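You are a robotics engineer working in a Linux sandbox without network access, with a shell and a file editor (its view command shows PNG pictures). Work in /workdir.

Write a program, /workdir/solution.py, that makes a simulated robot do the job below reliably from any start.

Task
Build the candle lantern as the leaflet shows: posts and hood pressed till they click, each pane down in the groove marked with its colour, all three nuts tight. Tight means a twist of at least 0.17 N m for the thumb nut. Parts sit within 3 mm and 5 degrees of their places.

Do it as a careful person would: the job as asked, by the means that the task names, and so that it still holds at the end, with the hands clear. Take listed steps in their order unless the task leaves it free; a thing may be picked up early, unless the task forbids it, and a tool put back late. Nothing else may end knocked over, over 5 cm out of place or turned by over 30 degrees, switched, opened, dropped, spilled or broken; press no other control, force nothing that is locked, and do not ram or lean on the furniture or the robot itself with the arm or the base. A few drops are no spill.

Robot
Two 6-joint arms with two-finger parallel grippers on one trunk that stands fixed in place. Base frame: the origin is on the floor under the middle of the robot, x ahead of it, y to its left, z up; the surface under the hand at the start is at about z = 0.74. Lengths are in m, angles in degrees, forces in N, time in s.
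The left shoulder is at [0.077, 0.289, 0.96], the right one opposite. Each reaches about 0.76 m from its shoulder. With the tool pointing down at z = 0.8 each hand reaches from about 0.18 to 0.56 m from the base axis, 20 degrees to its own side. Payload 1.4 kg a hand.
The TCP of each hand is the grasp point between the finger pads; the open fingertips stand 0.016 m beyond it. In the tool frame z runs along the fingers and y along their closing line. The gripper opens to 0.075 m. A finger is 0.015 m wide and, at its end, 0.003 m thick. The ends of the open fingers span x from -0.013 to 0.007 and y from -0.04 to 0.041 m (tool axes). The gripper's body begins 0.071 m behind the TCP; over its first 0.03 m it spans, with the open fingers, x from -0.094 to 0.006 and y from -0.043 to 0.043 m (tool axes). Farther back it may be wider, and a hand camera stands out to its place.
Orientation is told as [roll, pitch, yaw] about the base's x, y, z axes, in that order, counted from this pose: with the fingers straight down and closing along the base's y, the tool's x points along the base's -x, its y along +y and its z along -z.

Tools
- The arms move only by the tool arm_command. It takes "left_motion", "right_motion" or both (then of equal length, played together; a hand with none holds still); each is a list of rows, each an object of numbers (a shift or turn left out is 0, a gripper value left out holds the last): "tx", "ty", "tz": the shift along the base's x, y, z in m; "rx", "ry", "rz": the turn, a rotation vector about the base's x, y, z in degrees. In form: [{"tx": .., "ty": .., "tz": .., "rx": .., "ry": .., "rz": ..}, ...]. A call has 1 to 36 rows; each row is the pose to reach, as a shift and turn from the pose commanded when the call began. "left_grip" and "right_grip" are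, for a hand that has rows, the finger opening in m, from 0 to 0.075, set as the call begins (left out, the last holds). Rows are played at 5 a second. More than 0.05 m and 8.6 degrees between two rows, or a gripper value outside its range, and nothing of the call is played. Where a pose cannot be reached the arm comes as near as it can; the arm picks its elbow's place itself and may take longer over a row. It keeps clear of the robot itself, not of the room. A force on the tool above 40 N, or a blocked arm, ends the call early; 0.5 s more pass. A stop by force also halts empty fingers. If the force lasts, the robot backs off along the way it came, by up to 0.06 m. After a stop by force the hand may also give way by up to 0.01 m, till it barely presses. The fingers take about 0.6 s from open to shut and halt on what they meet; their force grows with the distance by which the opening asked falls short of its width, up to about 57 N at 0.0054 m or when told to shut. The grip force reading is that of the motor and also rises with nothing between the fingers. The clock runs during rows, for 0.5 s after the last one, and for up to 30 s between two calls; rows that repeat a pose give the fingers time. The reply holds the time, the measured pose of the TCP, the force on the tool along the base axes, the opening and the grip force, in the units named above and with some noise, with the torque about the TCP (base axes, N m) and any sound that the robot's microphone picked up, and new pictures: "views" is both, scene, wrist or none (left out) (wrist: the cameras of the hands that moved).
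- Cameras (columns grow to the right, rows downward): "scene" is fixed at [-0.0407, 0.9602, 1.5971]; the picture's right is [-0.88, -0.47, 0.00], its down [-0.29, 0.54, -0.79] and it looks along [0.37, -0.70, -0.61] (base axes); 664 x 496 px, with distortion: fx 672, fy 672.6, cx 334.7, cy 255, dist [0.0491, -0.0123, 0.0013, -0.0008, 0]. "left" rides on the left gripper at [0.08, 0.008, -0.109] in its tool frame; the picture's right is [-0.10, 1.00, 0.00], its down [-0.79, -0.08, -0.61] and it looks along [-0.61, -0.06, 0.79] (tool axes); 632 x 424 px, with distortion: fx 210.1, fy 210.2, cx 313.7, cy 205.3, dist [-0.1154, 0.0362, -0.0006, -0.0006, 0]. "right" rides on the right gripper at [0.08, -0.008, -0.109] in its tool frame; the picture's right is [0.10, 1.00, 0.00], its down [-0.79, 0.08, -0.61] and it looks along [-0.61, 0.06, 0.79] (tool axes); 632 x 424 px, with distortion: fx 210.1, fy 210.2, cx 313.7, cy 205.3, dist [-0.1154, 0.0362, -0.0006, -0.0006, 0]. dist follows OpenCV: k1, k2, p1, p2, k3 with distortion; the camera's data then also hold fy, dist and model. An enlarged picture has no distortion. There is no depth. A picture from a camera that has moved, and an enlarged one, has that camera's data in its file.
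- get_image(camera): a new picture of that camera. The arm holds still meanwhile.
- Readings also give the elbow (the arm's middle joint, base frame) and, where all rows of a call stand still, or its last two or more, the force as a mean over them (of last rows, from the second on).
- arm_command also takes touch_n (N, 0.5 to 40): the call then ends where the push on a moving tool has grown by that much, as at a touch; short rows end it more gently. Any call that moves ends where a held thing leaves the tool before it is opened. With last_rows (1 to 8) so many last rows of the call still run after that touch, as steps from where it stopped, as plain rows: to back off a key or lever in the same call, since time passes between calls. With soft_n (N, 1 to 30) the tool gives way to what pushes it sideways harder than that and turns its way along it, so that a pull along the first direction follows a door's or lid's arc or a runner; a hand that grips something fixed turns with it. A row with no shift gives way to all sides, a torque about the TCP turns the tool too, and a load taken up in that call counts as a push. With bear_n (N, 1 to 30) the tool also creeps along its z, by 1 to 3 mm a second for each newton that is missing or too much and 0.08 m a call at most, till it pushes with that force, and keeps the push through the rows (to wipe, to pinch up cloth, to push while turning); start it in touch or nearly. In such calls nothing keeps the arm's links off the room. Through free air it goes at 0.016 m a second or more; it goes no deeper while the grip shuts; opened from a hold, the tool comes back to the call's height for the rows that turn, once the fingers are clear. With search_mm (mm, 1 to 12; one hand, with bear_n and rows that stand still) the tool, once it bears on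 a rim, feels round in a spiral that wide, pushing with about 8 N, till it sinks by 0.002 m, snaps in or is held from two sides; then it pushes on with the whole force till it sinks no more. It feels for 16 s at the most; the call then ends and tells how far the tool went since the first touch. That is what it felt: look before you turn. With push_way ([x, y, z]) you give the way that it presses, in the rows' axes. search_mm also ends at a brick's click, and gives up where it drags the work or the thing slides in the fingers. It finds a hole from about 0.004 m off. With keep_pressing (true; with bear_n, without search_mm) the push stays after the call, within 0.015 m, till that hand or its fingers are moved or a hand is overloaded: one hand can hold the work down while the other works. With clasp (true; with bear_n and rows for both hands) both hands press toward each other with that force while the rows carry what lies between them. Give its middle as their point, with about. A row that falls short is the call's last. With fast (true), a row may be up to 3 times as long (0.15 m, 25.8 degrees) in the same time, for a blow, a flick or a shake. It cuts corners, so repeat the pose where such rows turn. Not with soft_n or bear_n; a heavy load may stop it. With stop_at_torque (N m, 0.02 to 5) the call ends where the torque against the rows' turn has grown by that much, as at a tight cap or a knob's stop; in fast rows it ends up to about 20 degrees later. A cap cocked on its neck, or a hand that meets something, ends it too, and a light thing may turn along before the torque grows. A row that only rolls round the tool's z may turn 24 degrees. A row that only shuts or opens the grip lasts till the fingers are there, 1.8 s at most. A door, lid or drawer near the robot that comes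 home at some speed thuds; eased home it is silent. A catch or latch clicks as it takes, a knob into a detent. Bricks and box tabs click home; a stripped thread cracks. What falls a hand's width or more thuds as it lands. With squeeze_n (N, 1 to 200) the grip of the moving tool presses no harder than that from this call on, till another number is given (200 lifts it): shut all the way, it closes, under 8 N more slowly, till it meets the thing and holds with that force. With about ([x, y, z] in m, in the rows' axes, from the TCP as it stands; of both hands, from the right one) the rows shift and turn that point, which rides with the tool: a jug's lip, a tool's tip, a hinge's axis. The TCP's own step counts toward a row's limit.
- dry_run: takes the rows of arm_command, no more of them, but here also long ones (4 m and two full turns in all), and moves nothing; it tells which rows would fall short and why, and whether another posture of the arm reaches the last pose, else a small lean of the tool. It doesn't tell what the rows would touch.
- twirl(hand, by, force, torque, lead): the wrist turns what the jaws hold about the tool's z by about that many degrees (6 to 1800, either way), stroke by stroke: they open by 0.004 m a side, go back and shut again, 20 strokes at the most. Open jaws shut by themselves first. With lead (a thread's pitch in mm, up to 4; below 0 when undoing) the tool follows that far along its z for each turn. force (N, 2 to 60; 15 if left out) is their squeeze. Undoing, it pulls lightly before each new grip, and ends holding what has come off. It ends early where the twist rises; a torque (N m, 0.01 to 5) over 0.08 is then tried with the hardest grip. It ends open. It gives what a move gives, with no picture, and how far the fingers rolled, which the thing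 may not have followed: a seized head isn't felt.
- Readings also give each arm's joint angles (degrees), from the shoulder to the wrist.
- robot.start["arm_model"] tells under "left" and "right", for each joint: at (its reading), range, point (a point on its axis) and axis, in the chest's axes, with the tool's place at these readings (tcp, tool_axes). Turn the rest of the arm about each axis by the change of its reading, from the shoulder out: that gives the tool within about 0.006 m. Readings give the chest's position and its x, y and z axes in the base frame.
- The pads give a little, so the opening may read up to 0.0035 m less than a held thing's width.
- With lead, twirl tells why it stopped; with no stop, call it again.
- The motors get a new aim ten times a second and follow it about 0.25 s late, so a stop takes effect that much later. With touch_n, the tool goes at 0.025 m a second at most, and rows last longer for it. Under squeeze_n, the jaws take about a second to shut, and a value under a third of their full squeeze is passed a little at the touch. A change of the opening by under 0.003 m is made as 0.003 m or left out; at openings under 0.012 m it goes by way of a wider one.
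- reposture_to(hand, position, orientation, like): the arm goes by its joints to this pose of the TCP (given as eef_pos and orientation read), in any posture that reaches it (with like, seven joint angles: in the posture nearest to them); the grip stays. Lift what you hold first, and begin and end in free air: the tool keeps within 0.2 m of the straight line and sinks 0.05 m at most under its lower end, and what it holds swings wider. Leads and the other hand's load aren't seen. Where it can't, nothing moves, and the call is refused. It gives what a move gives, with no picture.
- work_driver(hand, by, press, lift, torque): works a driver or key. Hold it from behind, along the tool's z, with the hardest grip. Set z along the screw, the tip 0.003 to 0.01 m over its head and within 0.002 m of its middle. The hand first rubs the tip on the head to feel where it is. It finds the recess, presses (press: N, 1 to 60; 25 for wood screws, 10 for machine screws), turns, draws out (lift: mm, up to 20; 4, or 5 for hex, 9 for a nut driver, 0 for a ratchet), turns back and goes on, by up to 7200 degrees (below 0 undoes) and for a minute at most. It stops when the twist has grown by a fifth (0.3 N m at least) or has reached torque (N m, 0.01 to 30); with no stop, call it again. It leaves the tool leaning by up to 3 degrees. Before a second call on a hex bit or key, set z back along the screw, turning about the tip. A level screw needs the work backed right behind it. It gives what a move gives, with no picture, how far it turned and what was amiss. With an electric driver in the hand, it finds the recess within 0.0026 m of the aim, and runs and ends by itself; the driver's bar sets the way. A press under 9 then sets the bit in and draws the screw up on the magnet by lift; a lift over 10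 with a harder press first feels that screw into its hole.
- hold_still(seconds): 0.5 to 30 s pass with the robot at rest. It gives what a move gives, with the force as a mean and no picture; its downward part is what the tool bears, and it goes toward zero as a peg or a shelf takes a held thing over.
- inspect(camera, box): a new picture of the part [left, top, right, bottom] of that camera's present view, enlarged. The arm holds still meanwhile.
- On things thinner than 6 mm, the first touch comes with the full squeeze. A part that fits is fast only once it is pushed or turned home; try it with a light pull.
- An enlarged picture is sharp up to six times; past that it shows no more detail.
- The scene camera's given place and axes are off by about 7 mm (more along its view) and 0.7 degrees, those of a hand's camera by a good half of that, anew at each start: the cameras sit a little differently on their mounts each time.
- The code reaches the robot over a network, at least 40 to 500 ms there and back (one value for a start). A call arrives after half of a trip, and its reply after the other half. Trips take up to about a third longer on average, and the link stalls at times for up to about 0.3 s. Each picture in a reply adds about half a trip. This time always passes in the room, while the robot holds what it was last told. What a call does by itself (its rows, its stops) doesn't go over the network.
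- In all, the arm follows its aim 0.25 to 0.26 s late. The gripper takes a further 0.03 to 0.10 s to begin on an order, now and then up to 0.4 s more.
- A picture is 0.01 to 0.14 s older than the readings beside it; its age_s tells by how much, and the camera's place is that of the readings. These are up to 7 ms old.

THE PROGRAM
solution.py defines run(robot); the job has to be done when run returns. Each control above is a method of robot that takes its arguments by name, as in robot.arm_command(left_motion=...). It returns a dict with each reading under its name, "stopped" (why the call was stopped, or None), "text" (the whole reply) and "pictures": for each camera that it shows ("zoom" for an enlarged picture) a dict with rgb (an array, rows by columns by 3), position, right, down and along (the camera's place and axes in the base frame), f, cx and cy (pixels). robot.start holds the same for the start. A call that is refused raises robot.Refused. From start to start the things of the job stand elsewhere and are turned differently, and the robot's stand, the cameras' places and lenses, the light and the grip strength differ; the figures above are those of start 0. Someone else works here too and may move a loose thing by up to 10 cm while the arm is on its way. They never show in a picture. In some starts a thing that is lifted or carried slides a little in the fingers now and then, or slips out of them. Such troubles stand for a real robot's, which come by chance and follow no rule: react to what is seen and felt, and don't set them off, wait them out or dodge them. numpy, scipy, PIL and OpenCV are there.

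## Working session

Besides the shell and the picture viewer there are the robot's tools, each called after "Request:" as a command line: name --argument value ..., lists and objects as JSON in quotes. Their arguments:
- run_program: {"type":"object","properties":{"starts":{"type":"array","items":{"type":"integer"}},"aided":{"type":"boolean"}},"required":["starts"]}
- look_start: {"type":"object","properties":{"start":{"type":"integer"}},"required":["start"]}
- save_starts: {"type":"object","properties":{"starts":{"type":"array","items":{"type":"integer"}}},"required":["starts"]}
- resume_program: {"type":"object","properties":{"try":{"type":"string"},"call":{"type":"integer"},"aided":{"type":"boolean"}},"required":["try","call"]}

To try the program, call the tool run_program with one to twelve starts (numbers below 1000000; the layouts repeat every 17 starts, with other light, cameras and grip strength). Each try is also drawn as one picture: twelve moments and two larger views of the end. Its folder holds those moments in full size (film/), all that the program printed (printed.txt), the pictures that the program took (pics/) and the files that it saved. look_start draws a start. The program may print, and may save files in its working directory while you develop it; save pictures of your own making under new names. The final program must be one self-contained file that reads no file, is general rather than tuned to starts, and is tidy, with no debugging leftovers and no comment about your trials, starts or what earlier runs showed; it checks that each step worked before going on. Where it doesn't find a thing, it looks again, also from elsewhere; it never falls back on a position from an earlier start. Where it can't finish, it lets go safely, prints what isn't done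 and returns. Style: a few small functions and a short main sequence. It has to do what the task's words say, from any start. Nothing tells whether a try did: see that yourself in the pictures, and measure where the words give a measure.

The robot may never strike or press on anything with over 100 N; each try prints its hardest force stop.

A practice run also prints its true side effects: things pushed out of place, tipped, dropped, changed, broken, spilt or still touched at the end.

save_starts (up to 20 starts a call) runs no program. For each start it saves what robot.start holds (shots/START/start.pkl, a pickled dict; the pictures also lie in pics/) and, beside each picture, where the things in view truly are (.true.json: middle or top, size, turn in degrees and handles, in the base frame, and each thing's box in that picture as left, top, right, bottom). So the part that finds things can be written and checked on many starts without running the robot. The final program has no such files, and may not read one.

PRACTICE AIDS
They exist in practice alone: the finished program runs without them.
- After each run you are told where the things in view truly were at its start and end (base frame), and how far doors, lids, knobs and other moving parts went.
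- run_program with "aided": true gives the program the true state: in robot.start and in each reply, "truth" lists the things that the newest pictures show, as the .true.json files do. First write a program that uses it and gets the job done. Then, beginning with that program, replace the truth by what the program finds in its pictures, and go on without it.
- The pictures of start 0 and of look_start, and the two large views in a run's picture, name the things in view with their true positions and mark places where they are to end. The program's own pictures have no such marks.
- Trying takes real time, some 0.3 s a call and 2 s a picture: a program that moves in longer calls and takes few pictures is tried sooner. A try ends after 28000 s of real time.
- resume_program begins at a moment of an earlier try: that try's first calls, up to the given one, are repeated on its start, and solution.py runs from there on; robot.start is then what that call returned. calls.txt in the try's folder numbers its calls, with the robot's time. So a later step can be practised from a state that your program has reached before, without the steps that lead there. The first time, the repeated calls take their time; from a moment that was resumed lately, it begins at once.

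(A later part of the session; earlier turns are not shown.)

```bash
cd /workdir; cat src/d_arm.py src/e_cell.py
```

```text
# ---------------------------------------------------------------- cameras and arms

LINKS = np.array([(0, 0, 0), (0.02, 0, 0), (0, 0, 0.264), (0.245, 0, 0.06), (0, 0, -0.074), (0, 0, 0)])
TOOL = pose((-0.044, 0, -0.1663), DOWN)
AXES = np.eye(3)[[2, 1, 1, 1, 0, 2]]
UPPER_ARM, FOREARM, STRAIGHT = 0.264, np.hypot(0.245, 0.06), -np.arctan2(0.245, 0.06)
LOWEST = np.array([-110, -50, STRAIGHT / DEGREE + 14, -172, -80, -112]) * DEGREE
HIGHEST = np.array([110, 110, 78, -8, 80, 112]) * DEGREE
MASSES = np.array([0, 1.47, 0.98, 0.47, 0.4, 0.65])
CENTRES = np.array([(0, 0, 0, 1), (0, 0, 0.13, 1), (0.12, 0, 0.055, 1), (0, 0, -0.055, 1), (0, 0, 0, 1),
                    (0, 0, -0.08, 1)])
LIMBS = (block((-0.045, -0.045, 0), (0.045, 0.045, 0.3)), block((-0.04, -0.045, 0.01), (0.29, 0.045, 0.11)),
         block((-0.045, -0.06, -0.12), (0.075, 0.06, 0.04)))
STIFFNESS = np.array([80, 80, 80, 10, 10, 10])
WIDE = 0.075

# A joint's true angle differs from its reading by an offset, by sag and slack under its load, by
# play as the motor pulls and by a gain.  The shoulder and the camera sit a little off as well.
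USUAL_ERRORS = np.r_[[0] * 6, 0, 0.0007, 0.0007, 0.005, 0.006, 0, [0] * 6,
                     -0.0028, -0.0007, -0.0002, -0.0003, -0.0008, -0.0007, [0] * 18]
ERROR_SIZES = np.r_[[0.02] * 3, [0.05] * 3, 1e-6, 0.001, 0.0015, 0.005, 0.008, 1e-6,
                    [1e-6] * 3, 0.002, 0.002, 1e-6, [0.0005] * 6, [0.006] * 6,
                    [0.003] * 3, [0.006] * 3, 0.003, 0.003, 0.006, [0.007] * 3]

# A joint rests off its aim by an offset and by friction, each with a share that grows with its
# load, and by the weight of what is held.
USUAL_LAGS = np.r_[[0] * 6, [-0.02] * 6, np.array([0.2, 0.12, 0.28, 0.3, 0.25, 0.33]) * DEGREE, 0, 0.08, 0.05, 0.05, 0.08, 0, 0]
LAG_SIZES = np.r_[[0.002] * 6, [0.025] * 6, [0.0015] * 6, [0.025] * 6, 0]


def chain(shoulder, angles):
    """The places of the six joints and of the tool."""
    places = [shoulder]
    for link, axis, angle in zip(LINKS, AXES, angles):
        places.append(places[-1] @ pose(link, spin(axis * angle)))
    return np.array(places[1:] + [places[-1] @ TOOL])


def unchain(shoulder, tool):
    """The joint angles for a place of the tool; out of reach the elbow is straight."""
    wrist = inverse(shoulder) @ tool @ inverse(TOOL)
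    x, y, z = wrist[:3, 3]
    swing = np.arctan2(y, x)
    axes = spin(-swing * UP) @ wrist[:3, :3]
    pitch = np.arctan2(axes[0, 2], axes[2, 2])
    out, up = np.hypot(x, y) - 0.02 + 0.074 * np.sin(pitch), z + 0.074 * np.cos(pitch)
    bend = np.arccos(np.clip((out ** 2 + up ** 2 - UPPER_ARM ** 2 - FOREARM ** 2) / (2 * UPPER_ARM * FOREARM), -1, 1))
    lean = np.arctan2(out, up) - np.arctan2(FOREARM * np.sin(bend), UPPER_ARM + FOREARM * np.cos(bend))
    return np.array([swing, lean, bend + STRAIGHT, pitch - lean - bend - STRAIGHT,
                     -np.arcsin(np.clip(axes[1, 2], -1, 1)), np.arctan2(axes[1, 0], axes[1, 1])])


def joint_axes(places):
    return np.einsum('nij,nj->ni', places[:6, :3, :3], AXES)


def joint_loads(places):
    """The torques that the arm's weight puts on the joints."""
    moments = np.einsum('nij,nj->ni', places[:6, :2], CENTRES) * MASSES[:, None]
    levers = np.cumsum(moments[::-1], 0)[::-1] - np.cumsum(MASSES[::-1])[::-1, None] * places[:6, :2, 3]
    axes = joint_axes(places)
    return 9.81 * (levers[:, 0] * axes[:, 1] - levers[:, 1] * axes[:, 0])


def pointing(point, yaw, tilt):
    """The tool at a point, leaning from straight down by tilt toward the heading yaw."""
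    return pose(point) @ turned(yaw) @ pose(axes=spin((0, -tilt * DEGREE, 0)) @ DOWN)


def camera_place(picture):
    left, _, right = np.linalg.svd(np.c_[picture['right'], picture['down'], picture['along']])
    return pose(picture['position'], left @ right)


@functools.lru_cache(None)
def hand_shape(opening):
    """Tips (2), fingers (4), body, motor, camera and its strut as solids in the tool's axes."""
    levels = [(0.016, -0.005, 0.003), (-0.012, -0.031, 0.008), (-0.05, -0.069, 0.024), (-0.075, -0.1, 0.037)]
    shape = Shape()
    for pair, side in itertools.product(zip(levels, levels[1:]), (1, -1)):
        shape += solid([(x, side * (opening / 2 + y), z)
                        for z, back, thickness in pair for x in (0.007, back) for y in (0, thickness)])
    camera = block((-0.012, -0.019, -0.024), (0.012, 0.019, 0)).at(pose((0.08, 0, -0.109), spin((0, -0.66, 0))))
    return (shape + block((-0.096, -0.055, -0.105), (0.008, 0.055, -0.071))
            + block((-0.08, -0.036, -0.21), (-0.008, 0.036, -0.105))
            + camera + block((-0.02, -0.012, -0.137), (0.085, 0.012, -0.118)))


def finger_shape(opening):
    """The edges of the fingers as their own camera sees them."""
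    outer = np.array([(0.0068, 0.0031, 0.014), (0.007, 0.0076, -0.012), (0.0071, 0.0226, -0.048)])
    inner = np.array([(-0.0055, 0, 0.014), (-0.0172, 0.0001, 0.0016), (-0.0549, 0.0027, -0.04)])
    end = np.array([(0.0065, 0.0002, 0.016), (0.0065, 0.002, 0.016)])
    edges = sum((strokes(p[:-1], p[1:], 0.0015) for p in (outer, inner, end, end)), Shape()).edges
    edges[:, 0, 1] += opening / 2
    return Shape(np.r_[edges, edges * (1, -1, 1)])


class Camera:
    """The fixed camera, with what is known of how far it sits from its given place."""

    def __init__(self, robot, name):
        self.robot, self.name, self.lens = robot, name, robot.start['pictures'][name]
        self.mount = camera_place(self.lens)
        self.expect(np.zeros(6), np.array([0.005, 0.005, 0.01, 0.01, 0.01, 0.01]))

    def expect(self, usual, sizes):
        self.usual, self.sizes, self.errors, self.spread = usual, sizes, usual.copy(), np.diag(sizes)

    def given_place(self):
        return self.mount

    def posture(self, picture=None):
        return None

    def placed(self, posture):
        """The camera's true place, and how it moves with each of the errors."""
        place = nudge(self.mount, self.errors)
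        return place, carry(place)

    def look(self, points, margin):
        """An enlarged picture of a point, or of several, with a margin around."""
        seen = apply(inverse(self.placed(self.posture())[0]), np.reshape(points, (-1, 1, 3)))
        rays = (seen[..., :2] + margin * np.array([(1, 0), (-1, 0), (0, 1), (0, -1)])) / np.maximum(seen[..., 2:], 0.03)
        rays = rays.reshape(-1, 2)
        square = np.minimum((rays ** 2).sum(1, keepdims=True), 3)
        k1, k2 = self.lens['dist'][:2]
        pixels = rays * (1 + k1 * square + k2 * square ** 2) * self.lens['f'] + (self.lens['cx'], self.lens['cy'])
        size = np.array(self.lens['rgb'].shape[1::-1])
        low = np.clip(pixels.min(0), 0, size - 60)
        box = np.r_[low, np.clip(pixels.max(0), low + 60, size)].astype(int).tolist()
        return View(self.robot.inspect(camera=self.name, box=box)['pictures']['zoom'], self)


class Arm(Camera):
    """An arm and its camera.  Angles are as read; places are true ones."""

    def __init__(self, robot, name):
        super().__init__(robot, name)
        self.expect(USUAL_ERRORS, ERROR_SIZES)
        self.side = 1 if name == 'left' else -1
        self.shoulder = pose(np.add(robot.start['chest position'], (0.06, 0.3 * self.side, 0)).round(3))
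        self.read(robot.start)
        self.mount = inverse(chain(self.shoulder, self.angles)[-1]) @ self.mount
        self.lags, self.lag_cover, self.children = USUAL_LAGS.copy(), np.diag(LAG_SIZES ** 2), []
        self.take_over()

    def read(self, reply):
        self.reply = reply
        axes = Rotation.from_euler('xyz', reply[self.name + '_orientation'], degrees=True).as_matrix() @ DOWN
        self.angles = unchain(self.shoulder, pose(reply[self.name + '_eef_pos'], axes))
        self.opening = reply[self.name + '_grip_width']

    def take_over(self):
        """Command the pose that the arm stands in, so that the command is known."""
        self.aim, reply = self.angles, self.reply
        self.read(self.robot.reposture_to(hand=self.name, position=list(reply[self.name + '_eef_pos']),
                                          orientation=list(reply[self.name + '_orientation']),
                                          like=list(reply[self.name + '_joint angles'])))

    def causes(self, angles, lag=np.zeros(6)):
        loads = joint_loads(chain(self.shoulder, angles))
        return np.array([np.ones(6), loads, np.tanh(loads / 0.05), np.clip(lag / 0.004, -1, 1),
                         angles - (0, 0.5, 0, -1.2, 0, 0)])

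    def slip(self, causes):
        return (self.errors[:30].reshape(5, 6) * causes).sum(0)

    def places(self, angles, lag=np.zeros(6)):
        return chain(nudge(self.shoulder, self.errors[30:36]), angles + self.slip(self.causes(angles, lag)))

    @property
    def place(self):
        return self.places(*self.posture())[-1]

    def posture(self, picture=None):
        if picture:
            self.angles = unchain(self.shoulder, camera_place(picture) @ inverse(self.mount))
        return self.angles, self.aim - self.angles

    def placed(self, posture):
        places = self.places(*posture)
        place, axes = places[-1] @ nudge(self.mount, self.errors[36:]), joint_axes(places)
        screws = np.c_[np.cross(places[:6, :3, 3], axes), axes].T
        return place, np.hstack([screws * cause for cause in self.causes(*posture)]
                                + [carry(self.shoulder), carry(place)])

    def solve(self, tool):
        """The angles that bring the tool to a place, or None."""
        true = angles = unchain(nudge(self.shoulder, self.errors[30:36]), tool)
        near_trunk = true[1] < 0 and -UPPER_ARM * np.sin(true[1]) * np.sin(true[0]) * self.side > 0.07
        if near_trunk or (true < LOWEST - 0.1).any() or (true > HIGHEST + 0.1).any():
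            return None
        for _ in range(2):
            angles = true - self.slip(self.causes(angles))
        return angles if (angles > LOWEST).all() and (angles < HIGHEST).all() else None

    def shape(self):
        return hand_shape(round(self.opening, 3)).at(self.place)

    def limbs(self):
        return sum((limb.at(place) for limb, place in zip(LIMBS, self.places(self.angles)[1:])), Shape())

    def command(self, rows, **options):
        reply = self.robot.arm_command(**{self.name + '_motion': rows}, **options)
        self.read(reply)
        if reply['stopped'] or 'out of reach' in reply['text']:
            self.take_over()
        if reply['stopped']:
            raise Trouble(reply['stopped'])
        return 'snap' in reply['text'] or 'click' in reply['text']

    def play(self, aims, opening=None):
        """Command these angles one after the other.  Returns whether a click was heard."""
        aims, tools = [self.aim, *aims], [chain(self.shoulder, a)[-1] for a in (self.aim, *aims)]
        k, clicked = 1, False
        while k < len(aims):
            change = gap(tools[k - 1], tools[k])
            if norm(change[:3]) < 0.045 and norm(change[3:]) < 8.4 * DEGREE:
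                k += 1
            else:
                aims.insert(k, (aims[k - 1] + aims[k]) / 2)
                tools.insert(k, chain(self.shoulder, aims[k])[-1])
        for k in range(0, len(aims) - 1, 36):
            start, *rest = tools[k:k + 37]
            rows = [np.r_[t[:3, 3] - start[:3, 3], spin_vector(t @ inverse(start)) / DEGREE] for t in rest]
            self.aim = aims[k + len(rest)]
            clicked |= self.command([dict(zip(('tx', 'ty', 'tz', 'rx', 'ry', 'rz'), r.tolist())) for r in rows],
                                    **({} if opening is None else {self.name + '_grip': min(opening, WIDE)}))
        return clicked

    def lag_terms(self, angles, lead):
        places = self.places(angles)
        loads = joint_loads(places) / STIFFNESS
        held = (places[-1] @ self.children[0].local if self.children else places[-1])[:3, 3]
        return np.c_[np.eye(6), np.diag(loads), np.diag(lead), np.diag(lead * abs(loads)), self.bearing(angles, held, UP)]

    def aiming(self, angles, lead=np.zeros(6)):
        """The aim that brings the arm to these angles, if each joint comes from below (1) or above (-1)."""
        return angles + self.lag_terms(angles, lead) @ self.lags

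    def expect_weight(self, weight):
        self.lag_cover[-1], self.lag_cover[:, -1] = 0, 0
        self.lags[-1], self.lag_cover[-1, -1] = weight, (0.4 * weight) ** 2

    def leading(self, path):
        """Aims for a path of angles that lead each joint by its friction, and the last lead."""
        rest, last, aims = self.aiming(self.angles), self.angles, []
        lead = np.clip((self.aim - rest) / np.maximum(self.aiming(last, np.ones(6)) - rest, 0.001), -1, 1)
        for angles in path:
            lead, last = np.clip(lead + (angles - last) / (0.12 * DEGREE), -1, 1), angles
            aims.append(self.aiming(angles, lead))
        return aims, lead

    def learn(self, lead):
        """Learn from where the arm has come to rest in free air."""
        places, terms = self.places(self.angles), self.lag_terms(self.angles, lead)
        axes = joint_axes(places)
        by_tool = np.linalg.inv(np.c_[np.cross(axes, places[-1, :3, 3] - places[:6, :3, 3]), axes].T)
        noise = by_tool @ doubt(0.0009, 0.0009, 0.2, 0.2) ** 2 @ by_tool.T + np.diag((0.02 - 0.018 * abs(lead)) ** 2)
        self.lag_cover[:6, :6] += np.eye(6) * 0.0003 ** 2
        surprise = self.aim - self.angles - terms @ self.lags
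        firmness = np.linalg.inv(terms @ self.lag_cover @ terms.T + noise)
        gain = self.lag_cover @ terms.T @ firmness / max(1, surprise @ firmness @ surprise / 15)
        self.lags, self.lag_cover = self.lags + gain @ surprise, self.lag_cover - gain @ terms @ self.lag_cover

    def glide(self, path, opening=None, free=True):
        """Follow a path of angles and ease into its end."""
        before = [self.angles, *path][-2]
        aims, lead = self.leading([*path[:-1], *(before + share * (path[-1] - before) for share in (0.6, 0.9, 1))])
        self.play(aims, opening)
        if free:
            self.learn(lead)
        say(f'    glide {self.name} miss',((path[-1]-self.angles)/DEGREE).round(2),'lead',lead.round(1),'mm',(1e3*(self.place-self.places(path[-1])[-1])[:3,3]).round(1),'w %.2f'%self.lags[-1])  #DEV

    def way(self, tools):
        path = [self.solve(tool) for tool in tools]
        if any(angles is None for angles in path):
            raise Trouble('out of reach')
        return path

    def move(self, tool, step=0.01, free=True):
        self.glide(self.way(line(self.place, tool, step)), free=free)

    def bearing(self, angles, point, force, twist=0.0):
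        """How far the aim must lie beyond the angles to give a force at a point, and a twist to the left."""
        places = self.places(angles)
        axes = joint_axes(places)
        return (np.cross(axes, point - places[:6, :3, 3]) @ force + twist * axes[:, 2]) / STIFFNESS

    def relax(self):
        self.play([self.aiming(self.angles)])

    def grip(self, opening, squeeze=200):
        self.command([{}], squeeze_n=squeeze, **{self.name + '_grip': min(opening, WIDE)})


# ---------------------------------------------------------------- the table and what is on it

class Thing:
    """A part or a rack.  It stands free, or goes along with a parent: a thing or an arm."""

    def __init__(self, kind, place, parent=None):
        self.kind, self.children, self.parent, self.orange, self.done = kind, [], None, None, False
        self.put(place, parent)

    def put(self, place, parent=None):
        if self.parent:
            self.parent.children.remove(self)
        if parent:
            parent.children.append(self)
        self.parent, self.local = parent, inverse(parent.place) @ place if parent else place

    @property
    def place(self):
        return self.parent.place @ self.local if self.parent else self.local

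    @property
    def skin(self):
        return apply(self.place, self.whole().skin)

    @property
    def middle(self):
        skin = self.skin
        return (skin.min(0) + skin.max(0)) / 2

    def whole(self):
        """The thing's shape together with that of its children."""
        return sum((child.whole().at(child.local) for child in self.children), self.kind.shape)

    def family(self):
        return [self, *self.children]


@dataclass
class Sighting:
    """A thing (or None, for the fingers) as a camera saw it."""
    camera: Camera
    posture: tuple
    thing: Thing
    seen: np.ndarray
    weight: np.ndarray

    def misfit(self):
        """The weighted misfit, and its slopes by the camera's errors and by the thing's place."""
        place, slopes = self.camera.placed(self.posture)
        target = self.thing.place if self.thing else self.camera.places(*self.posture)[-1]
        if not self.thing:
            slopes[:, :36] = 0
        return (self.weight @ gap(self.seen, inverse(place) @ target),
                -self.weight @ carry(inverse(target)) @ slopes, self.weight[:, (0, 1, 5)])


class Cell:
    """The robot and all that is known of the table."""

    def __init__(self, robot):
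        self.scene, self.arms = Camera(robot, 'scene'), [Arm(robot, 'left'), Arm(robot, 'right')]
        self.things, self.sightings, self.edge, self.marks = [], [], None, {}

    def all(self, kind):
        return [thing for thing in self.things if thing.kind is kind]

    @property
    def lantern(self):
        return self.all(BASE)[0]

    def other(self, arm):
        return self.arms[arm is self.arms[0]]

    def shapes(self, without=()):
        return [t.kind.shape.at(t.place) for t in self.things if t not in without]

    def hiders(self, without=()):
        return [body for shape in self.shapes([*without, *self.all(PANE)]) for body in shape.solids]

    def obstacles(self, without=()):
        return np.concatenate([shape.skin for shape in self.shapes(without)] + [np.zeros((1, 3))])

    def look(self, camera, points, margin):
        view = camera.look(points, margin)
        for arm in self.arms:
            view.hiders += arm.shape().solids[:7] if arm is camera else (arm.shape() + arm.limbs()).solids
        return view

    def fit(self, thing, views, spread):
        return fit(views, thing.whole(), thing.place, spread, self.hiders(thing.family()))

    def note(self, view, thing, found):
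        """Keep a fit for the calibration."""
        cover = np.linalg.inv(found.firmness + np.eye(6)) + doubt(0.0003, 0.0003, 0.1, 0.1) ** 2
        self.sightings.append(Sighting(view.camera, view.posture, thing, inverse(view.place) @ found.place,
                                       np.linalg.cholesky(np.linalg.inv(cover)).T))

    def calibrate(self):
        """Find the errors of cameras and arms, and the places of the things, that fit all sightings."""
        cameras = [self.scene, *self.arms]
        things = list(dict.fromkeys(s.thing for s in self.sightings if s.thing))
        ends = np.cumsum([0] + [len(c.errors) for c in cameras] + [3] * len(things))
        columns = {owner: slice(a, b) for owner, a, b in zip(cameras + things, ends, ends[1:])}
        sizes = np.concatenate([c.sizes for c in cameras] + [np.ones(3 * len(things))])
        for tolerance in (1e6, 1e3, 100, 30):
            firmness, pull = np.diag(sizes ** -2.0), np.zeros(len(sizes))
            for camera in cameras:
                pull[columns[camera]] = (camera.usual - camera.errors) / camera.sizes ** 2
            for sighting in self.sightings:
                misfit, by_camera, by_thing = sighting.misfit()
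                slopes = np.zeros((6, len(sizes)))
                slopes[:, columns[sighting.camera]] = by_camera
                if sighting.thing:
                    slopes[:, columns[sighting.thing]] = by_thing
                trust = 1 / (1 + misfit @ misfit / tolerance)
                firmness += trust * slopes.T @ slopes
                pull -= trust * slopes.T @ misfit
            step = np.linalg.solve(firmness, pull)
            for camera in cameras:
                own = columns[camera]
                camera.errors = camera.errors + step[own]
                camera.spread = np.linalg.cholesky(np.linalg.inv(firmness[own, own]))
            for thing in things:
                x, y, turn = step[columns[thing]]
                thing.put(nudge(thing.place, (x, y, 0, 0, 0, turn)))


def blur_of(view, place):
    """How far a thing may seem off in a view, for want of knowing the camera's place."""
    return joined(carry(inverse(place)) @ view.camera.placed(view.posture)[1] @ view.camera.spread,
                  doubt(0.0007, 0.0007, 0.15, 0.15))


# ---------------------------------------------------------------- moving without touching

# The room that each solid of the hand needs, and that it would like to have.
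NEEDS = np.array([-0.001] * 2 + [0.001] * 4 + [0.004] * 4)
LIKES = np.array([0.003] * 2 + [0.008] * 4 + [0.018] * 4)


def crowding(places, opening, obstacles, margin=0.0, load=()):
    """How much the arm is crowded in a posture: 0 if it is free, infinite if it would touch."""
    tool, solids = places[-1], hand_shape(round(min(opening, WIDE), 3)).solids + list(load)
    near = apply(inverse(tool), obstacles[norm(obstacles - tool[:3, 3]) < 0.25])
    rooms = []
    for body in solids:
        close = near[norm(near - body.middle) < body.radius + 0.03]
        distances = (close @ body.faces[:, :3].T + body.faces[:, 3]).max(1)
        rooms.append(distances.min(initial=(body.corners @ tool[2, :3]).min() + tool[2, 3] - TABLE))
    elbow, wrist = places[2:4, :3, 3]
    joints = [wrist, (2 * wrist + elbow) / 3, (wrist + 2 * elbow) / 3]
    rooms.append(min(min(norm(obstacles - joint).min(), joint[2] - TABLE) for joint in joints) - 0.05)
    needs, likes = (np.r_[limits, [limits[2]] * len(load), limits[-1]] for limits in (NEEDS, LIKES))
    if (rooms < needs).any():
        return np.inf
    return 2 * (np.maximum((likes + margin - rooms) / (likes + margin - needs), 0) ** 2).sum()


def strain(angles):
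    """How awkward a posture is."""
    bend = (angles[2] - STRAIGHT) / DEGREE
    return 2 * (max(0, 45 - bend) / 33) ** 2 + (angles[4] / 1.1) ** 2 + 0.6 * (angles[5] / 1.9) ** 4


def ascent(arm, angles):
    """Postures from this one upward, drawn in where the arm must."""
    tool, path = arm.places(angles)[-1], [angles]
    inward = unit((arm.shoulder - tool)[:3, 3] * (1, 1, 0))
    while tool[2, 3] < TABLE + 0.4:
        for step in (UP, unit(2 * UP + inward), unit(UP + inward), unit(UP + 2 * inward), inward):
            higher = arm.solve(pose(0.016 * step) @ tool)
            if higher is not None:
                break
        else:
            break
        tool = pose(0.016 * step) @ tool
        path.append(higher)
    return path


def joint_line(arm, start, end):
    change = gap(arm.places(start)[-1], arm.places(end)[-1])
    count = int(max(norm(change[:3]) / 0.03, norm(change[3:]) / (7 * DEGREE), abs(end - start).max() / 0.15)) + 1
    return np.linspace(start, end, count + 1)


def travel(cell, arm, angles, opening=None):
    """Go up, across and down to a posture, as high as it takes to clear everything."""
    other = cell.other(arm)
    obstacles = np.r_[cell.obstacles(arm.children), other.shape().skin[::3], other.limbs().skin[::13]]
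    load = [body.at(thing.local) for thing in arm.children for body in thing.kind.shape.solids]
    width, routes = max(arm.opening, opening or 0), []
    up, down = ascent(arm, arm.angles), ascent(arm, angles)
    heights = [np.array([arm.places(a)[-1, 2, 3] for a in path[:-1]]) for path in (up, down)]

    def tightness(posture, margin):
        return min(crowding(arm.places(posture), width, obstacles, margin, load), 100)

    upright_cost = functools.lru_cache(None)(lambda k, n: tightness((up, down)[k][n], 0))
    for height in np.arange(TABLE, TABLE + 0.43, 0.032):
        rise, fall = (int((h < height).sum()) for h in heights)
        across = joint_line(arm, up[rise], down[fall])
        tight = sum(tightness(posture, 0.014) for posture in np.linspace(across[0], across[-1], 2 * len(across)))
        passed = sum(upright_cost(k, n) for k, count in enumerate((rise, fall)) for n in range(2, count))
        routes.append((tight + passed + 0.03 * (rise + fall), [*up[1:rise + 1], *across, across[-1], *down[fall::-1]]))
        if tight < 0.2:
            break
    cost, path = min(routes, key=lambda route: route[0])
    say(f'travel {arm.name} cost {cost:.2f} rows {len(path)} of {len(routes)}')  #DEV
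    if cost >= 100:
        raise Trouble('no free way')
    arm.glide(path, opening)
    if abs(arm.angles - angles).max() > 0.1:
        raise Trouble('the arm falls short')


def park(cell, arm):
    angles = np.array([42 * arm.side, 2, 6, -14, 0, -7 * arm.side]) * DEGREE
    if abs(arm.angles - angles).max() > 0.1:
        travel(cell, arm, angles)


def go_alone(cell, arm, angles, opening=None):
    """Travel with the other arm out of the way."""
    park(cell, cell.other(arm))
    travel(cell, arm, angles, opening)


def gazing(point, distance, yaw, tilt, lean, roll=0):
    """The tool's place for its camera to see a point, lean degrees off the fingers' direction."""
    axes = (pointing((0, 0, 0), yaw, tilt) @ turned(roll))[:3, :3]
    return pose(point - axes @ (distance * np.array([-np.sin(lean * DEGREE), 0, np.cos(lean * DEGREE)])
                                + (0.08, 0, -0.109)), axes)


def bearing_to(arm, point):
    return heading(point[:2] - arm.shoulder[:2, 3])


def aloft(arm, tool):
    """The angles for a place of the tool that is well above all on the table, or None."""
    lowest = min(tool[2, 3], (tool @ arm.mount)[2, 3])
    return arm.solve(tool) if lowest > TABLE + 0.21 and tool[0, 3] > 0.2 and tool[1, 3] * arm.side > -0.12 else None
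```

```bash
cd /workdir; cat src/f_survey.py src/g_plan.py
```

```text
# ---------------------------------------------------------------- finding things

LANDMARKS = (BASE, ROOF, FRAME, POST_RACK, PANE_RACK)
LOOSE = (CUP, HOOD, NUT, NUT, NUT, CANDLE)
SEEN, SURE = 0.3, 0.42


def table_spots(point, radius, step):
    x, y = np.mgrid[0.24:0.84:step, -0.6:0.6:step]
    spots = np.c_[x.ravel(), y.ravel(), np.full(x.size, TABLE)]
    return spots[norm((spots - point)[:, :2]) < radius]


def clearance(points, obstacles):
    """How far each point lies from the nearest obstacle, seen from above."""
    return cKDTree(obstacles[:, :2]).query(points[:, :2])[0]


def new_thing(kind, place):
    thing = Thing(kind, place)
    for part, local in RACKED.get(kind, ()):
        Thing(part, place @ local, thing)
    return thing


def upright(place):
    return standing(place[:3, 3], heading(place[:3, 0]))


def candidates(cell, views, thing, point=0, radius=2):
    """Fits of a thing that may stand at any free spot near a point, the best first."""
    kind, shape, hiders = thing.kind, thing.whole(), cell.hiders(thing.family())
    spots = table_spots(point, radius, 0.008 if kind in LANDMARKS else 0.004)
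    obstacles = cell.obstacles(thing.family())
    spots = spots[clearance(spots, obstacles[obstacles[:, 2] < TABLE + 0.06]) > 0.01]
    starts = [turned(a) for a in range(0, kind.period, 12)] or [pose()]
    fits = [fit(views, shape, guess, joined(doubt(0.005, 0.002, 0.3, 7), 0.3 * blur_of(views[0], guess)), hiders)
            for guess in scan(views, shape, kind.hue, starts, spots, hiders)]
    return sorted(fits, key=lambda found: -found.quality)


def scene_views(cell):
    for arm in cell.arms:
        park(cell, arm)
    return [cell.look(cell.scene, np.array([0.53, y, TABLE]), 0.3) for y in (0.3, 0, -0.3)]


def hand_views(cell):
    """Wide pictures of the table from the hands, one place after the other."""
    for x, y, tilt in ((0.48, 0.3, 10), (0.7, 0.35, 35), (0.42, 0.1, 5), (0.64, 0.08, 30)):
        for arm in cell.arms:
            point = np.array([x, y * arm.side, TABLE])
            yield view_from_above(cell, arm, point, 0.24, tilt)


def view_from_above(cell, arm, point, radius, tilt=10):
    for tilt, distance in itertools.product(range(tilt, 70, 5), (0.42, 0.47, 0.37)):
        angles = aloft(arm, gazing(point, distance, bearing_to(arm, point), tilt, 12))
        if angles is not None and strain(angles) < 2:
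            (travel if abs(point[1]) > 0.25 else go_alone)(cell, arm, angles)
            break
    return cell.look(arm, point, radius)


def find_landmarks(cell):
    missing = list(LANDMARKS)
    for views in itertools.chain([scene_views(cell)], ([view] for view in hand_views(cell))):
        things = [new_thing(kind, pose()) for kind in missing]
        finds = [(found, thing) for thing in things for found in candidates(cell, views, thing)]
        for found, thing in sorted(finds, key=lambda find: 0.1 * (find[1].kind is FRAME) - find[0].quality):
            free = clearance(apply(found.place, thing.kind.shape.skin), cell.obstacles()).min() > 0.003
            if found.quality > SURE and thing.kind in missing and free:
                thing.put(upright(found.place))
                cell.things += thing.family()
                missing.remove(thing.kind)
        if not missing:
            return
    raise Trouble('not found: ' + ', '.join(kind.name for kind in missing))


def note_scene(cell):
    """Let the fixed camera see the large things."""
    for thing in cell.things:
        if thing.kind in (BASE, ROOF, FRAME, POST_RACK):
            view = cell.look(cell.scene, thing.skin, 0.03)
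            found = cell.fit(thing, [view], joined(blur_of(view, thing.place), doubt(0.004, 0.001, 0.1, 1.5)))
            if found.quality > SURE:
                cell.note(view, thing, found)
                cell.calibrate()


def calibrate_arm(cell, arm, random):
    """Look at the fingers and at the large things, each time from where there is most to learn."""
    marks = cell.all(BASE) + [t for t in cell.things if t.kind in (ROOF, FRAME, POST_RACK) and t.place[1, 3] * arm.side > 0]
    choices = []
    for thing, point in [(t, t.middle) for t in marks] * 150:
        sample = random.uniform((0.22, -80, 0, 5, -35), (0.36, 80, 55, 22, 35))
        angles = aloft(arm, gazing(point, sample[0], bearing_to(arm, point) + sample[1], *sample[2:]))
        if angles is not None and strain(angles) < 2:
            slopes = carry(inverse(thing.place)) @ arm.placed((angles, np.zeros(6)))[1]
            choices.append((thing, angles, np.linalg.solve(doubt(0.0005, 0.0005, 0.15, 0.15), slopes)))

    def worth(choice):
        thing, angles, slopes = choice
        news, known = slopes @ arm.spread, sum(s.thing is thing and s.camera is arm for s in cell.sightings)
        return (np.linalg.slogdet(np.eye(6) + news @ news.T)[1] - 0.5 * abs(angles - arm.angles).max()
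                - known * (0.5 if thing.kind is BASE else 1.5))

    for count in range(22):
        done = [s for s in cell.sightings if s.camera is arm]
        if len(done) >= 15:
            return
        choice = max((c for c in choices if count > 2 or c[0].kind is BASE), key=worth)
        choices = [c for c in choices if c is not choice]
        thing, angles, _ = choice
        travel(cell, arm, angles, WIDE)
        if sum(s.thing is None for s in done) < 2:
            view = arm.look(arm.place[:3, 3], 0.045)
            tool = arm.places(*view.posture)[-1]
            found = fit([view], finger_shape(arm.opening), tool, doubt(0.004, 0.005, 0.4, 0.4))
            if found.quality > SEEN:
                cell.note(view, None, found)
        view = cell.look(arm, thing.skin, 0.04 if count < 2 else 0.015)
        found = cell.fit(thing, [view], joined(blur_of(view, thing.place), doubt(0.004, 0.001, 0.1, 1.5)))
        if found.quality > SEEN:
            cell.note(view, thing, found)
            cell.calibrate()
    raise Trouble(f'the {arm.name} camera does not make out the parts')


def close_views(cell, thing):
    """Pictures of a thing from near by, the most promising first."""
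    point, choices = thing.middle, []
    hiders, skin = cell.hiders(thing.family()), apply(thing.place, thing.kind.shape.skin[::7])
    for arm, yaw, tilt, distance in itertools.product(cell.arms, (0, -35, 35), (5, 20, 35, 50), (0.27, 0.33, 0.4)):
        tool = gazing(point, distance, bearing_to(arm, point) + yaw, tilt, 12)
        angles = None if arm.children else aloft(arm, tool)
        if angles is not None:
            blocked = hidden(skin, (tool @ arm.mount)[:3, 3], hiders).mean()
            choices.append((5 * blocked + 10 * distance + 0.3 * strain(angles) - point[1] * arm.side, arm, angles))
    for _, arm, angles in sorted(choices, key=lambda choice: choice[0])[:12:3]:
        go_alone(cell, arm, angles, WIDE)
        yield cell.look(arm, thing.skin, 0.03)


def settle(cell, thing, changes):
    """Tell a thing's place from those that these changes give, which look nearly the same."""
    shape, hiders, scores = thing.whole(), cell.hiders(thing.family()), np.zeros(len(changes))
    for view in close_views(cell, thing):
        found = cell.fit(thing, [view], joined(blur_of(view, thing.place), doubt(0.008, 0.001, 0.1, 2)))
        if found.quality > SEEN:
            thing.put(upright(found.place))
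            scores += [Outline(view, shape, p, hiders).measure(p, 1)[2].mean() for p in found.place @ changes]
        say('settle',scores)  #DEV
        if np.ptp(np.sort(scores)[-2:]) > 0.015:
            return thing.put(thing.place @ changes[scores.argmax()])
    raise Trouble(f'it is unclear how the {thing.kind.name} stands')


def redness(view, points, hiders):
    """How much red exceeds green at those of the points that show."""
    points = points[view.shows(view.project(points)) & ~hidden(points, view.place[:3, 3], hiders + view.hiders)]
    red, green = (view.gather(view.light.transpose(2, 0, 1), k, points) for k in (0, 1))
    return (red - green) / (red + green + 1e-3)


def read_colours(cell, thing, patches):
    """Which three of six patches (points, and the solids that spoil their look) are orange."""
    samples = [[] for _ in patches]
    for view in close_views(cell, thing):
        found = cell.fit(thing, [view], joined(blur_of(view, thing.place), doubt(0.002, 0.001, 0.1, 1)))
        shift, eye = found.place @ inverse(thing.place), view.place[:3, 3]
        for sample, (points, others) in zip(samples, patches):
            points = apply(shift, points)
            sample.extend(redness(view, points[~hidden(2 * points - eye, eye, others)], cell.hiders(thing.family())))
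        if min(map(len, samples)) >= 10:
            levels = np.array([np.median(sample) for sample in samples])
            say('levels',levels)  #DEV
            if np.diff(np.sort(levels))[2] > 0.12:
                return levels > np.median(levels)
    raise Trouble(f'the colours on the {thing.kind.name} are unclear')


def sort_colours(cell):
    base, (rack,), panes = cell.lantern, cell.all(PANE_RACK), cell.all(PANE)
    mark = np.r_[oblong(0.002, 0.012, 0.016), oblong(0.002, 0.007, 0.016), oblong(0.002, 0.002, 0.016)]
    marks = read_colours(cell, base, [(apply(base.place @ corner(a, MARK_RADIUS, 0), mark), []) for a in SIDES])
    cell.marks = dict(zip(SIDES, marks))
    face = np.array([(0, y, z) for y in np.linspace(-0.023, 0.023, 9) for z in np.linspace(0.04, 0.122, 14)])
    patches = [(apply(pane.place, face), [PANE.shape.solids[0].at(p.place) for p in panes if p is not pane])
               for pane in panes]
    for pane, orange in zip(panes, read_colours(cell, rack, patches)):
        pane.orange = orange


def find_edge(cell, views):
    """The table's front edge is where its bright top begins."""
    x, y = np.mgrid[0.15:0.45:0.002, -0.4:0.4:0.02]
    points, rises = np.stack([x, y, np.full(x.shape, TABLE)], -1), 0
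    for view in views:
        light = view.gather(view.light.transpose(2, 0, 1), 1, points)
        rise = (light[4:] - light[:-4]) / (light[4:] + light[:-4] + 0.02)
        rises += np.where(np.minimum(light[4:], light[:-4]) > 0, np.clip(rise, -0.5, 0.5), 0).sum(1)
    cell.edge = x[2 + rises.argmax(), 0]


def find_loose(cell):
    missing, views, more = list(LOOSE), scene_views(cell), hand_views(cell)
    for count in (4, 2, 2):
        views += itertools.islice(more, count)
        for kind in dict.fromkeys(missing):
            for found in candidates(cell, views, Thing(kind, pose())):
                free = clearance(apply(found.place, kind.shape.skin), cell.obstacles()).min() > 0.001
                if kind in missing and free and found.quality > SURE:
                    cell.things.append(Thing(kind, upright(found.place)))
                    missing.remove(kind)
        if not missing:
            return find_edge(cell, views)
    raise Trouble('not found: ' + ', '.join(kind.name for kind in missing))


def survey(cell):
    random = np.random.default_rng(0)
    find_landmarks(cell)
    note_scene(cell)
    for arm in cell.arms:
        calibrate_arm(cell, arm, random)
        park(cell, arm)
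    for kind in (BASE, ROOF):
        settle(cell, *cell.all(kind), [pose(), turned(60)])
    settle(cell, *cell.all(PANE_RACK), [pose((k * PITCH, 0, 0)) for k in (-1, 0, 1)])
    settle(cell, *cell.all(POST_RACK), [pose((0, k * PITCH, 0)) @ turned(a) for k in (-1, 0, 1) for a in (0, 180)])
    find_loose(cell)


# ---------------------------------------------------------------- choosing arms, grips and places

TILTS = (10, 18, 26, 34, 42, 49, 54, 60, 65)
HOVER = 0.01


@dataclass
class Plan:
    """An arm, the tool's place in the part's axes, and the part's places at the start and the end."""
    cost: float
    tilt: float = 90
    arm: Arm = None
    hold: np.ndarray = None
    start: np.ndarray = None
    end: np.ndarray = None


def holding(grip, yaw, tilt):
    """The tool's place in a part's axes: the pads' middle line at the point, their lowest corner at the floor."""
    past = (grip.point[2] - grip.floor - 0.007 * np.sin(tilt * DEGREE)) / np.cos(tilt * DEGREE)
    tool = pointing(grip.point, yaw, tilt) @ pose((0, 0, max(past, 0.004) - 0.016))
    return raised(tool, grip.floor - apply(tool, np.array([0.007, 0, 0.016]))[2])


def holds(kind):
    return [(tilt, holding(kind.grip, yaw, tilt)) for tilt in TILTS for yaw in kind.grip.yaws]


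def easiest(arm, places, hold, rise, opening, obstacles):
    """The cost of the place where the hand gets best at a part and can rise with it, and that place."""
    options, best = [], (np.inf, None)
    for place in places:
        high = arm.solve(raised(place @ hold, rise))
        low = high if high is None else arm.solve(place @ hold)
        if low is not None:
            options.append(((strain(high) + strain(low)) / 2, place, (low, (low + high) / 2, high)))
    for cost, place, postures in sorted(options, key=lambda option: option[0]):
        for posture in postures:
            if cost < best[0]:
                cost += crowding(arm.places(posture), opening, obstacles)
        if cost < best[0]:
            best = cost, place
    return best


def lift_for(thing):
    """How far a thing must go straight up to come free."""
    return 0.034 if not thing.parent or thing.parent.kind is not BASE else thing.kind.mouths[0] + HOVER


def plan(cell, thing, end, rise):
    """The best way to bring a thing to an end, coming down there by rise."""
    kind, best = thing.kind, Plan(np.inf)
    starts, ends = thing.place @ kind.turns(), end @ kind.turns()
    here, there = cell.obstacles(), cell.obstacles([thing])
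    for (tilt, hold), arm in itertools.product(holds(kind), cell.arms):
        cost = (tilt / 40) ** 2
        if cost < best.cost:
            taking, start = easiest(arm, starts, hold, lift_for(thing), kind.grip.width + 0.02, here)
            if cost + taking < best.cost:
                putting, end = easiest(arm, ends, hold, rise, kind.grip.width + 0.012, there)
                if cost + taking + putting < best.cost:
                    best = Plan(cost + taking + putting, tilt, arm, hold, start, end)
    return best


def free_spots(cell, thing, kept_free=np.zeros((0, 3))):
    """Places on the table with room around them, those in easy reach first."""
    spots = table_spots(0, 2, 0.02)
    spots = spots[(spots[:, 0] > cell.edge + 0.035) & (spots[:, 0] < 0.62) & (abs(spots[:, 1]) < 0.48)]
    room = clearance(spots, np.r_[cell.obstacles([thing]), kept_free]) - np.ptp(thing.skin[:, :2], axis=0).max() / 2
    reach = np.min([norm((spots - arm.shoulder[:3, 3])[:, :2]) for arm in cell.arms], 0)
    costs = abs(reach - 0.37) + 2 * np.maximum(0.05 - room, 0) + 0.15 * norm(spots - thing.middle)
    costs[room < 0.015] = np.inf
    while costs.min() < np.inf:
        spot = spots[costs.argmin()]
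        costs[norm(spots - spot) < 0.05] = np.inf
        yield standing(spot, heading(thing.place[:3, 0]))


def station(cell):
    """Where to build: near the edge between the racks, turned so that the arms reach all the sides."""
    base, choices = cell.lantern, []
    fixed = np.concatenate([t.skin for t in cell.things if t.kind in LANDMARKS and t is not base])
    for x, y in itertools.product(max(cell.edge + 0.08, 0.39) + np.arange(3) * 0.01, np.arange(-0.06, 0.16, 0.005)):
        place = standing((x, y), bearing_to(cell.arms[0], np.array([x, y])) + 72)
        room = clearance(footprint(place), fixed).min()
        choices.append((abs(y - 0.04) + 3 * x + 4 * max(0.022 - room, 0) + (room < 0.004), place))
    return min(choices, key=lambda choice: choice[0])[1]


def footprint(place):
    return np.concatenate([polygon(48, radius, 0) for radius in (0.092, 0.07, 0.045, 0.02)]) + place[:3, 3]


def viewpoint(cell, thing, way, rise):
    """The posture in which the free hand best watches a thing go to the end of its way."""
    watcher, hand = cell.other(way.arm), hand_shape(round(thing.kind.grip.width, 3))
    hands = [hand.at(raised(way.end @ way.hold, height)) for height in (0, rise, rise + 0.04)]
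    obstacles = np.concatenate([cell.obstacles([thing]), way.arm.limbs().skin[::13]] + [h.skin[::3] for h in hands])
    sights = [apply(raised(way.end, height), thing.kind.shape.skin[::9]) for height in (0, rise)]
    point, hiders = (sights[1].mean(0) + cell.lantern.middle) / 2, cell.hiders([thing])
    own_line = unit((way.end @ way.hold @ way.arm.mount - way.end)[:2, 3])
    choices = []
    for yaw, tilt, distance in itertools.product((0, -25, 25, -50, 50), (20, 35, 50), (0.28, 0.33, 0.38)):
        choices.append(aloft(watcher, gazing(point, distance, bearing_to(watcher, point) + yaw, tilt, 18)))

    def cost(angles):
        places = watcher.places(angles)
        eye = (places[-1] @ watcher.mount)[:3, 3]
        blocked = sum(hidden(points, eye, hiders + shape.solids).mean() for points, shape in zip(sights, hands))
        return (0.5 * strain(angles) + 2 * blocked + 2 * (own_line @ unit((eye - way.end[:3, 3])[:2])) ** 2
                + 5 * norm(eye - point) + 3 * crowding(places, WIDE, obstacles, 0.06)
                + 0.3 * abs(angles - watcher.angles).max())

    return min((angles for angles in choices if angles is not None), key=cost)
```

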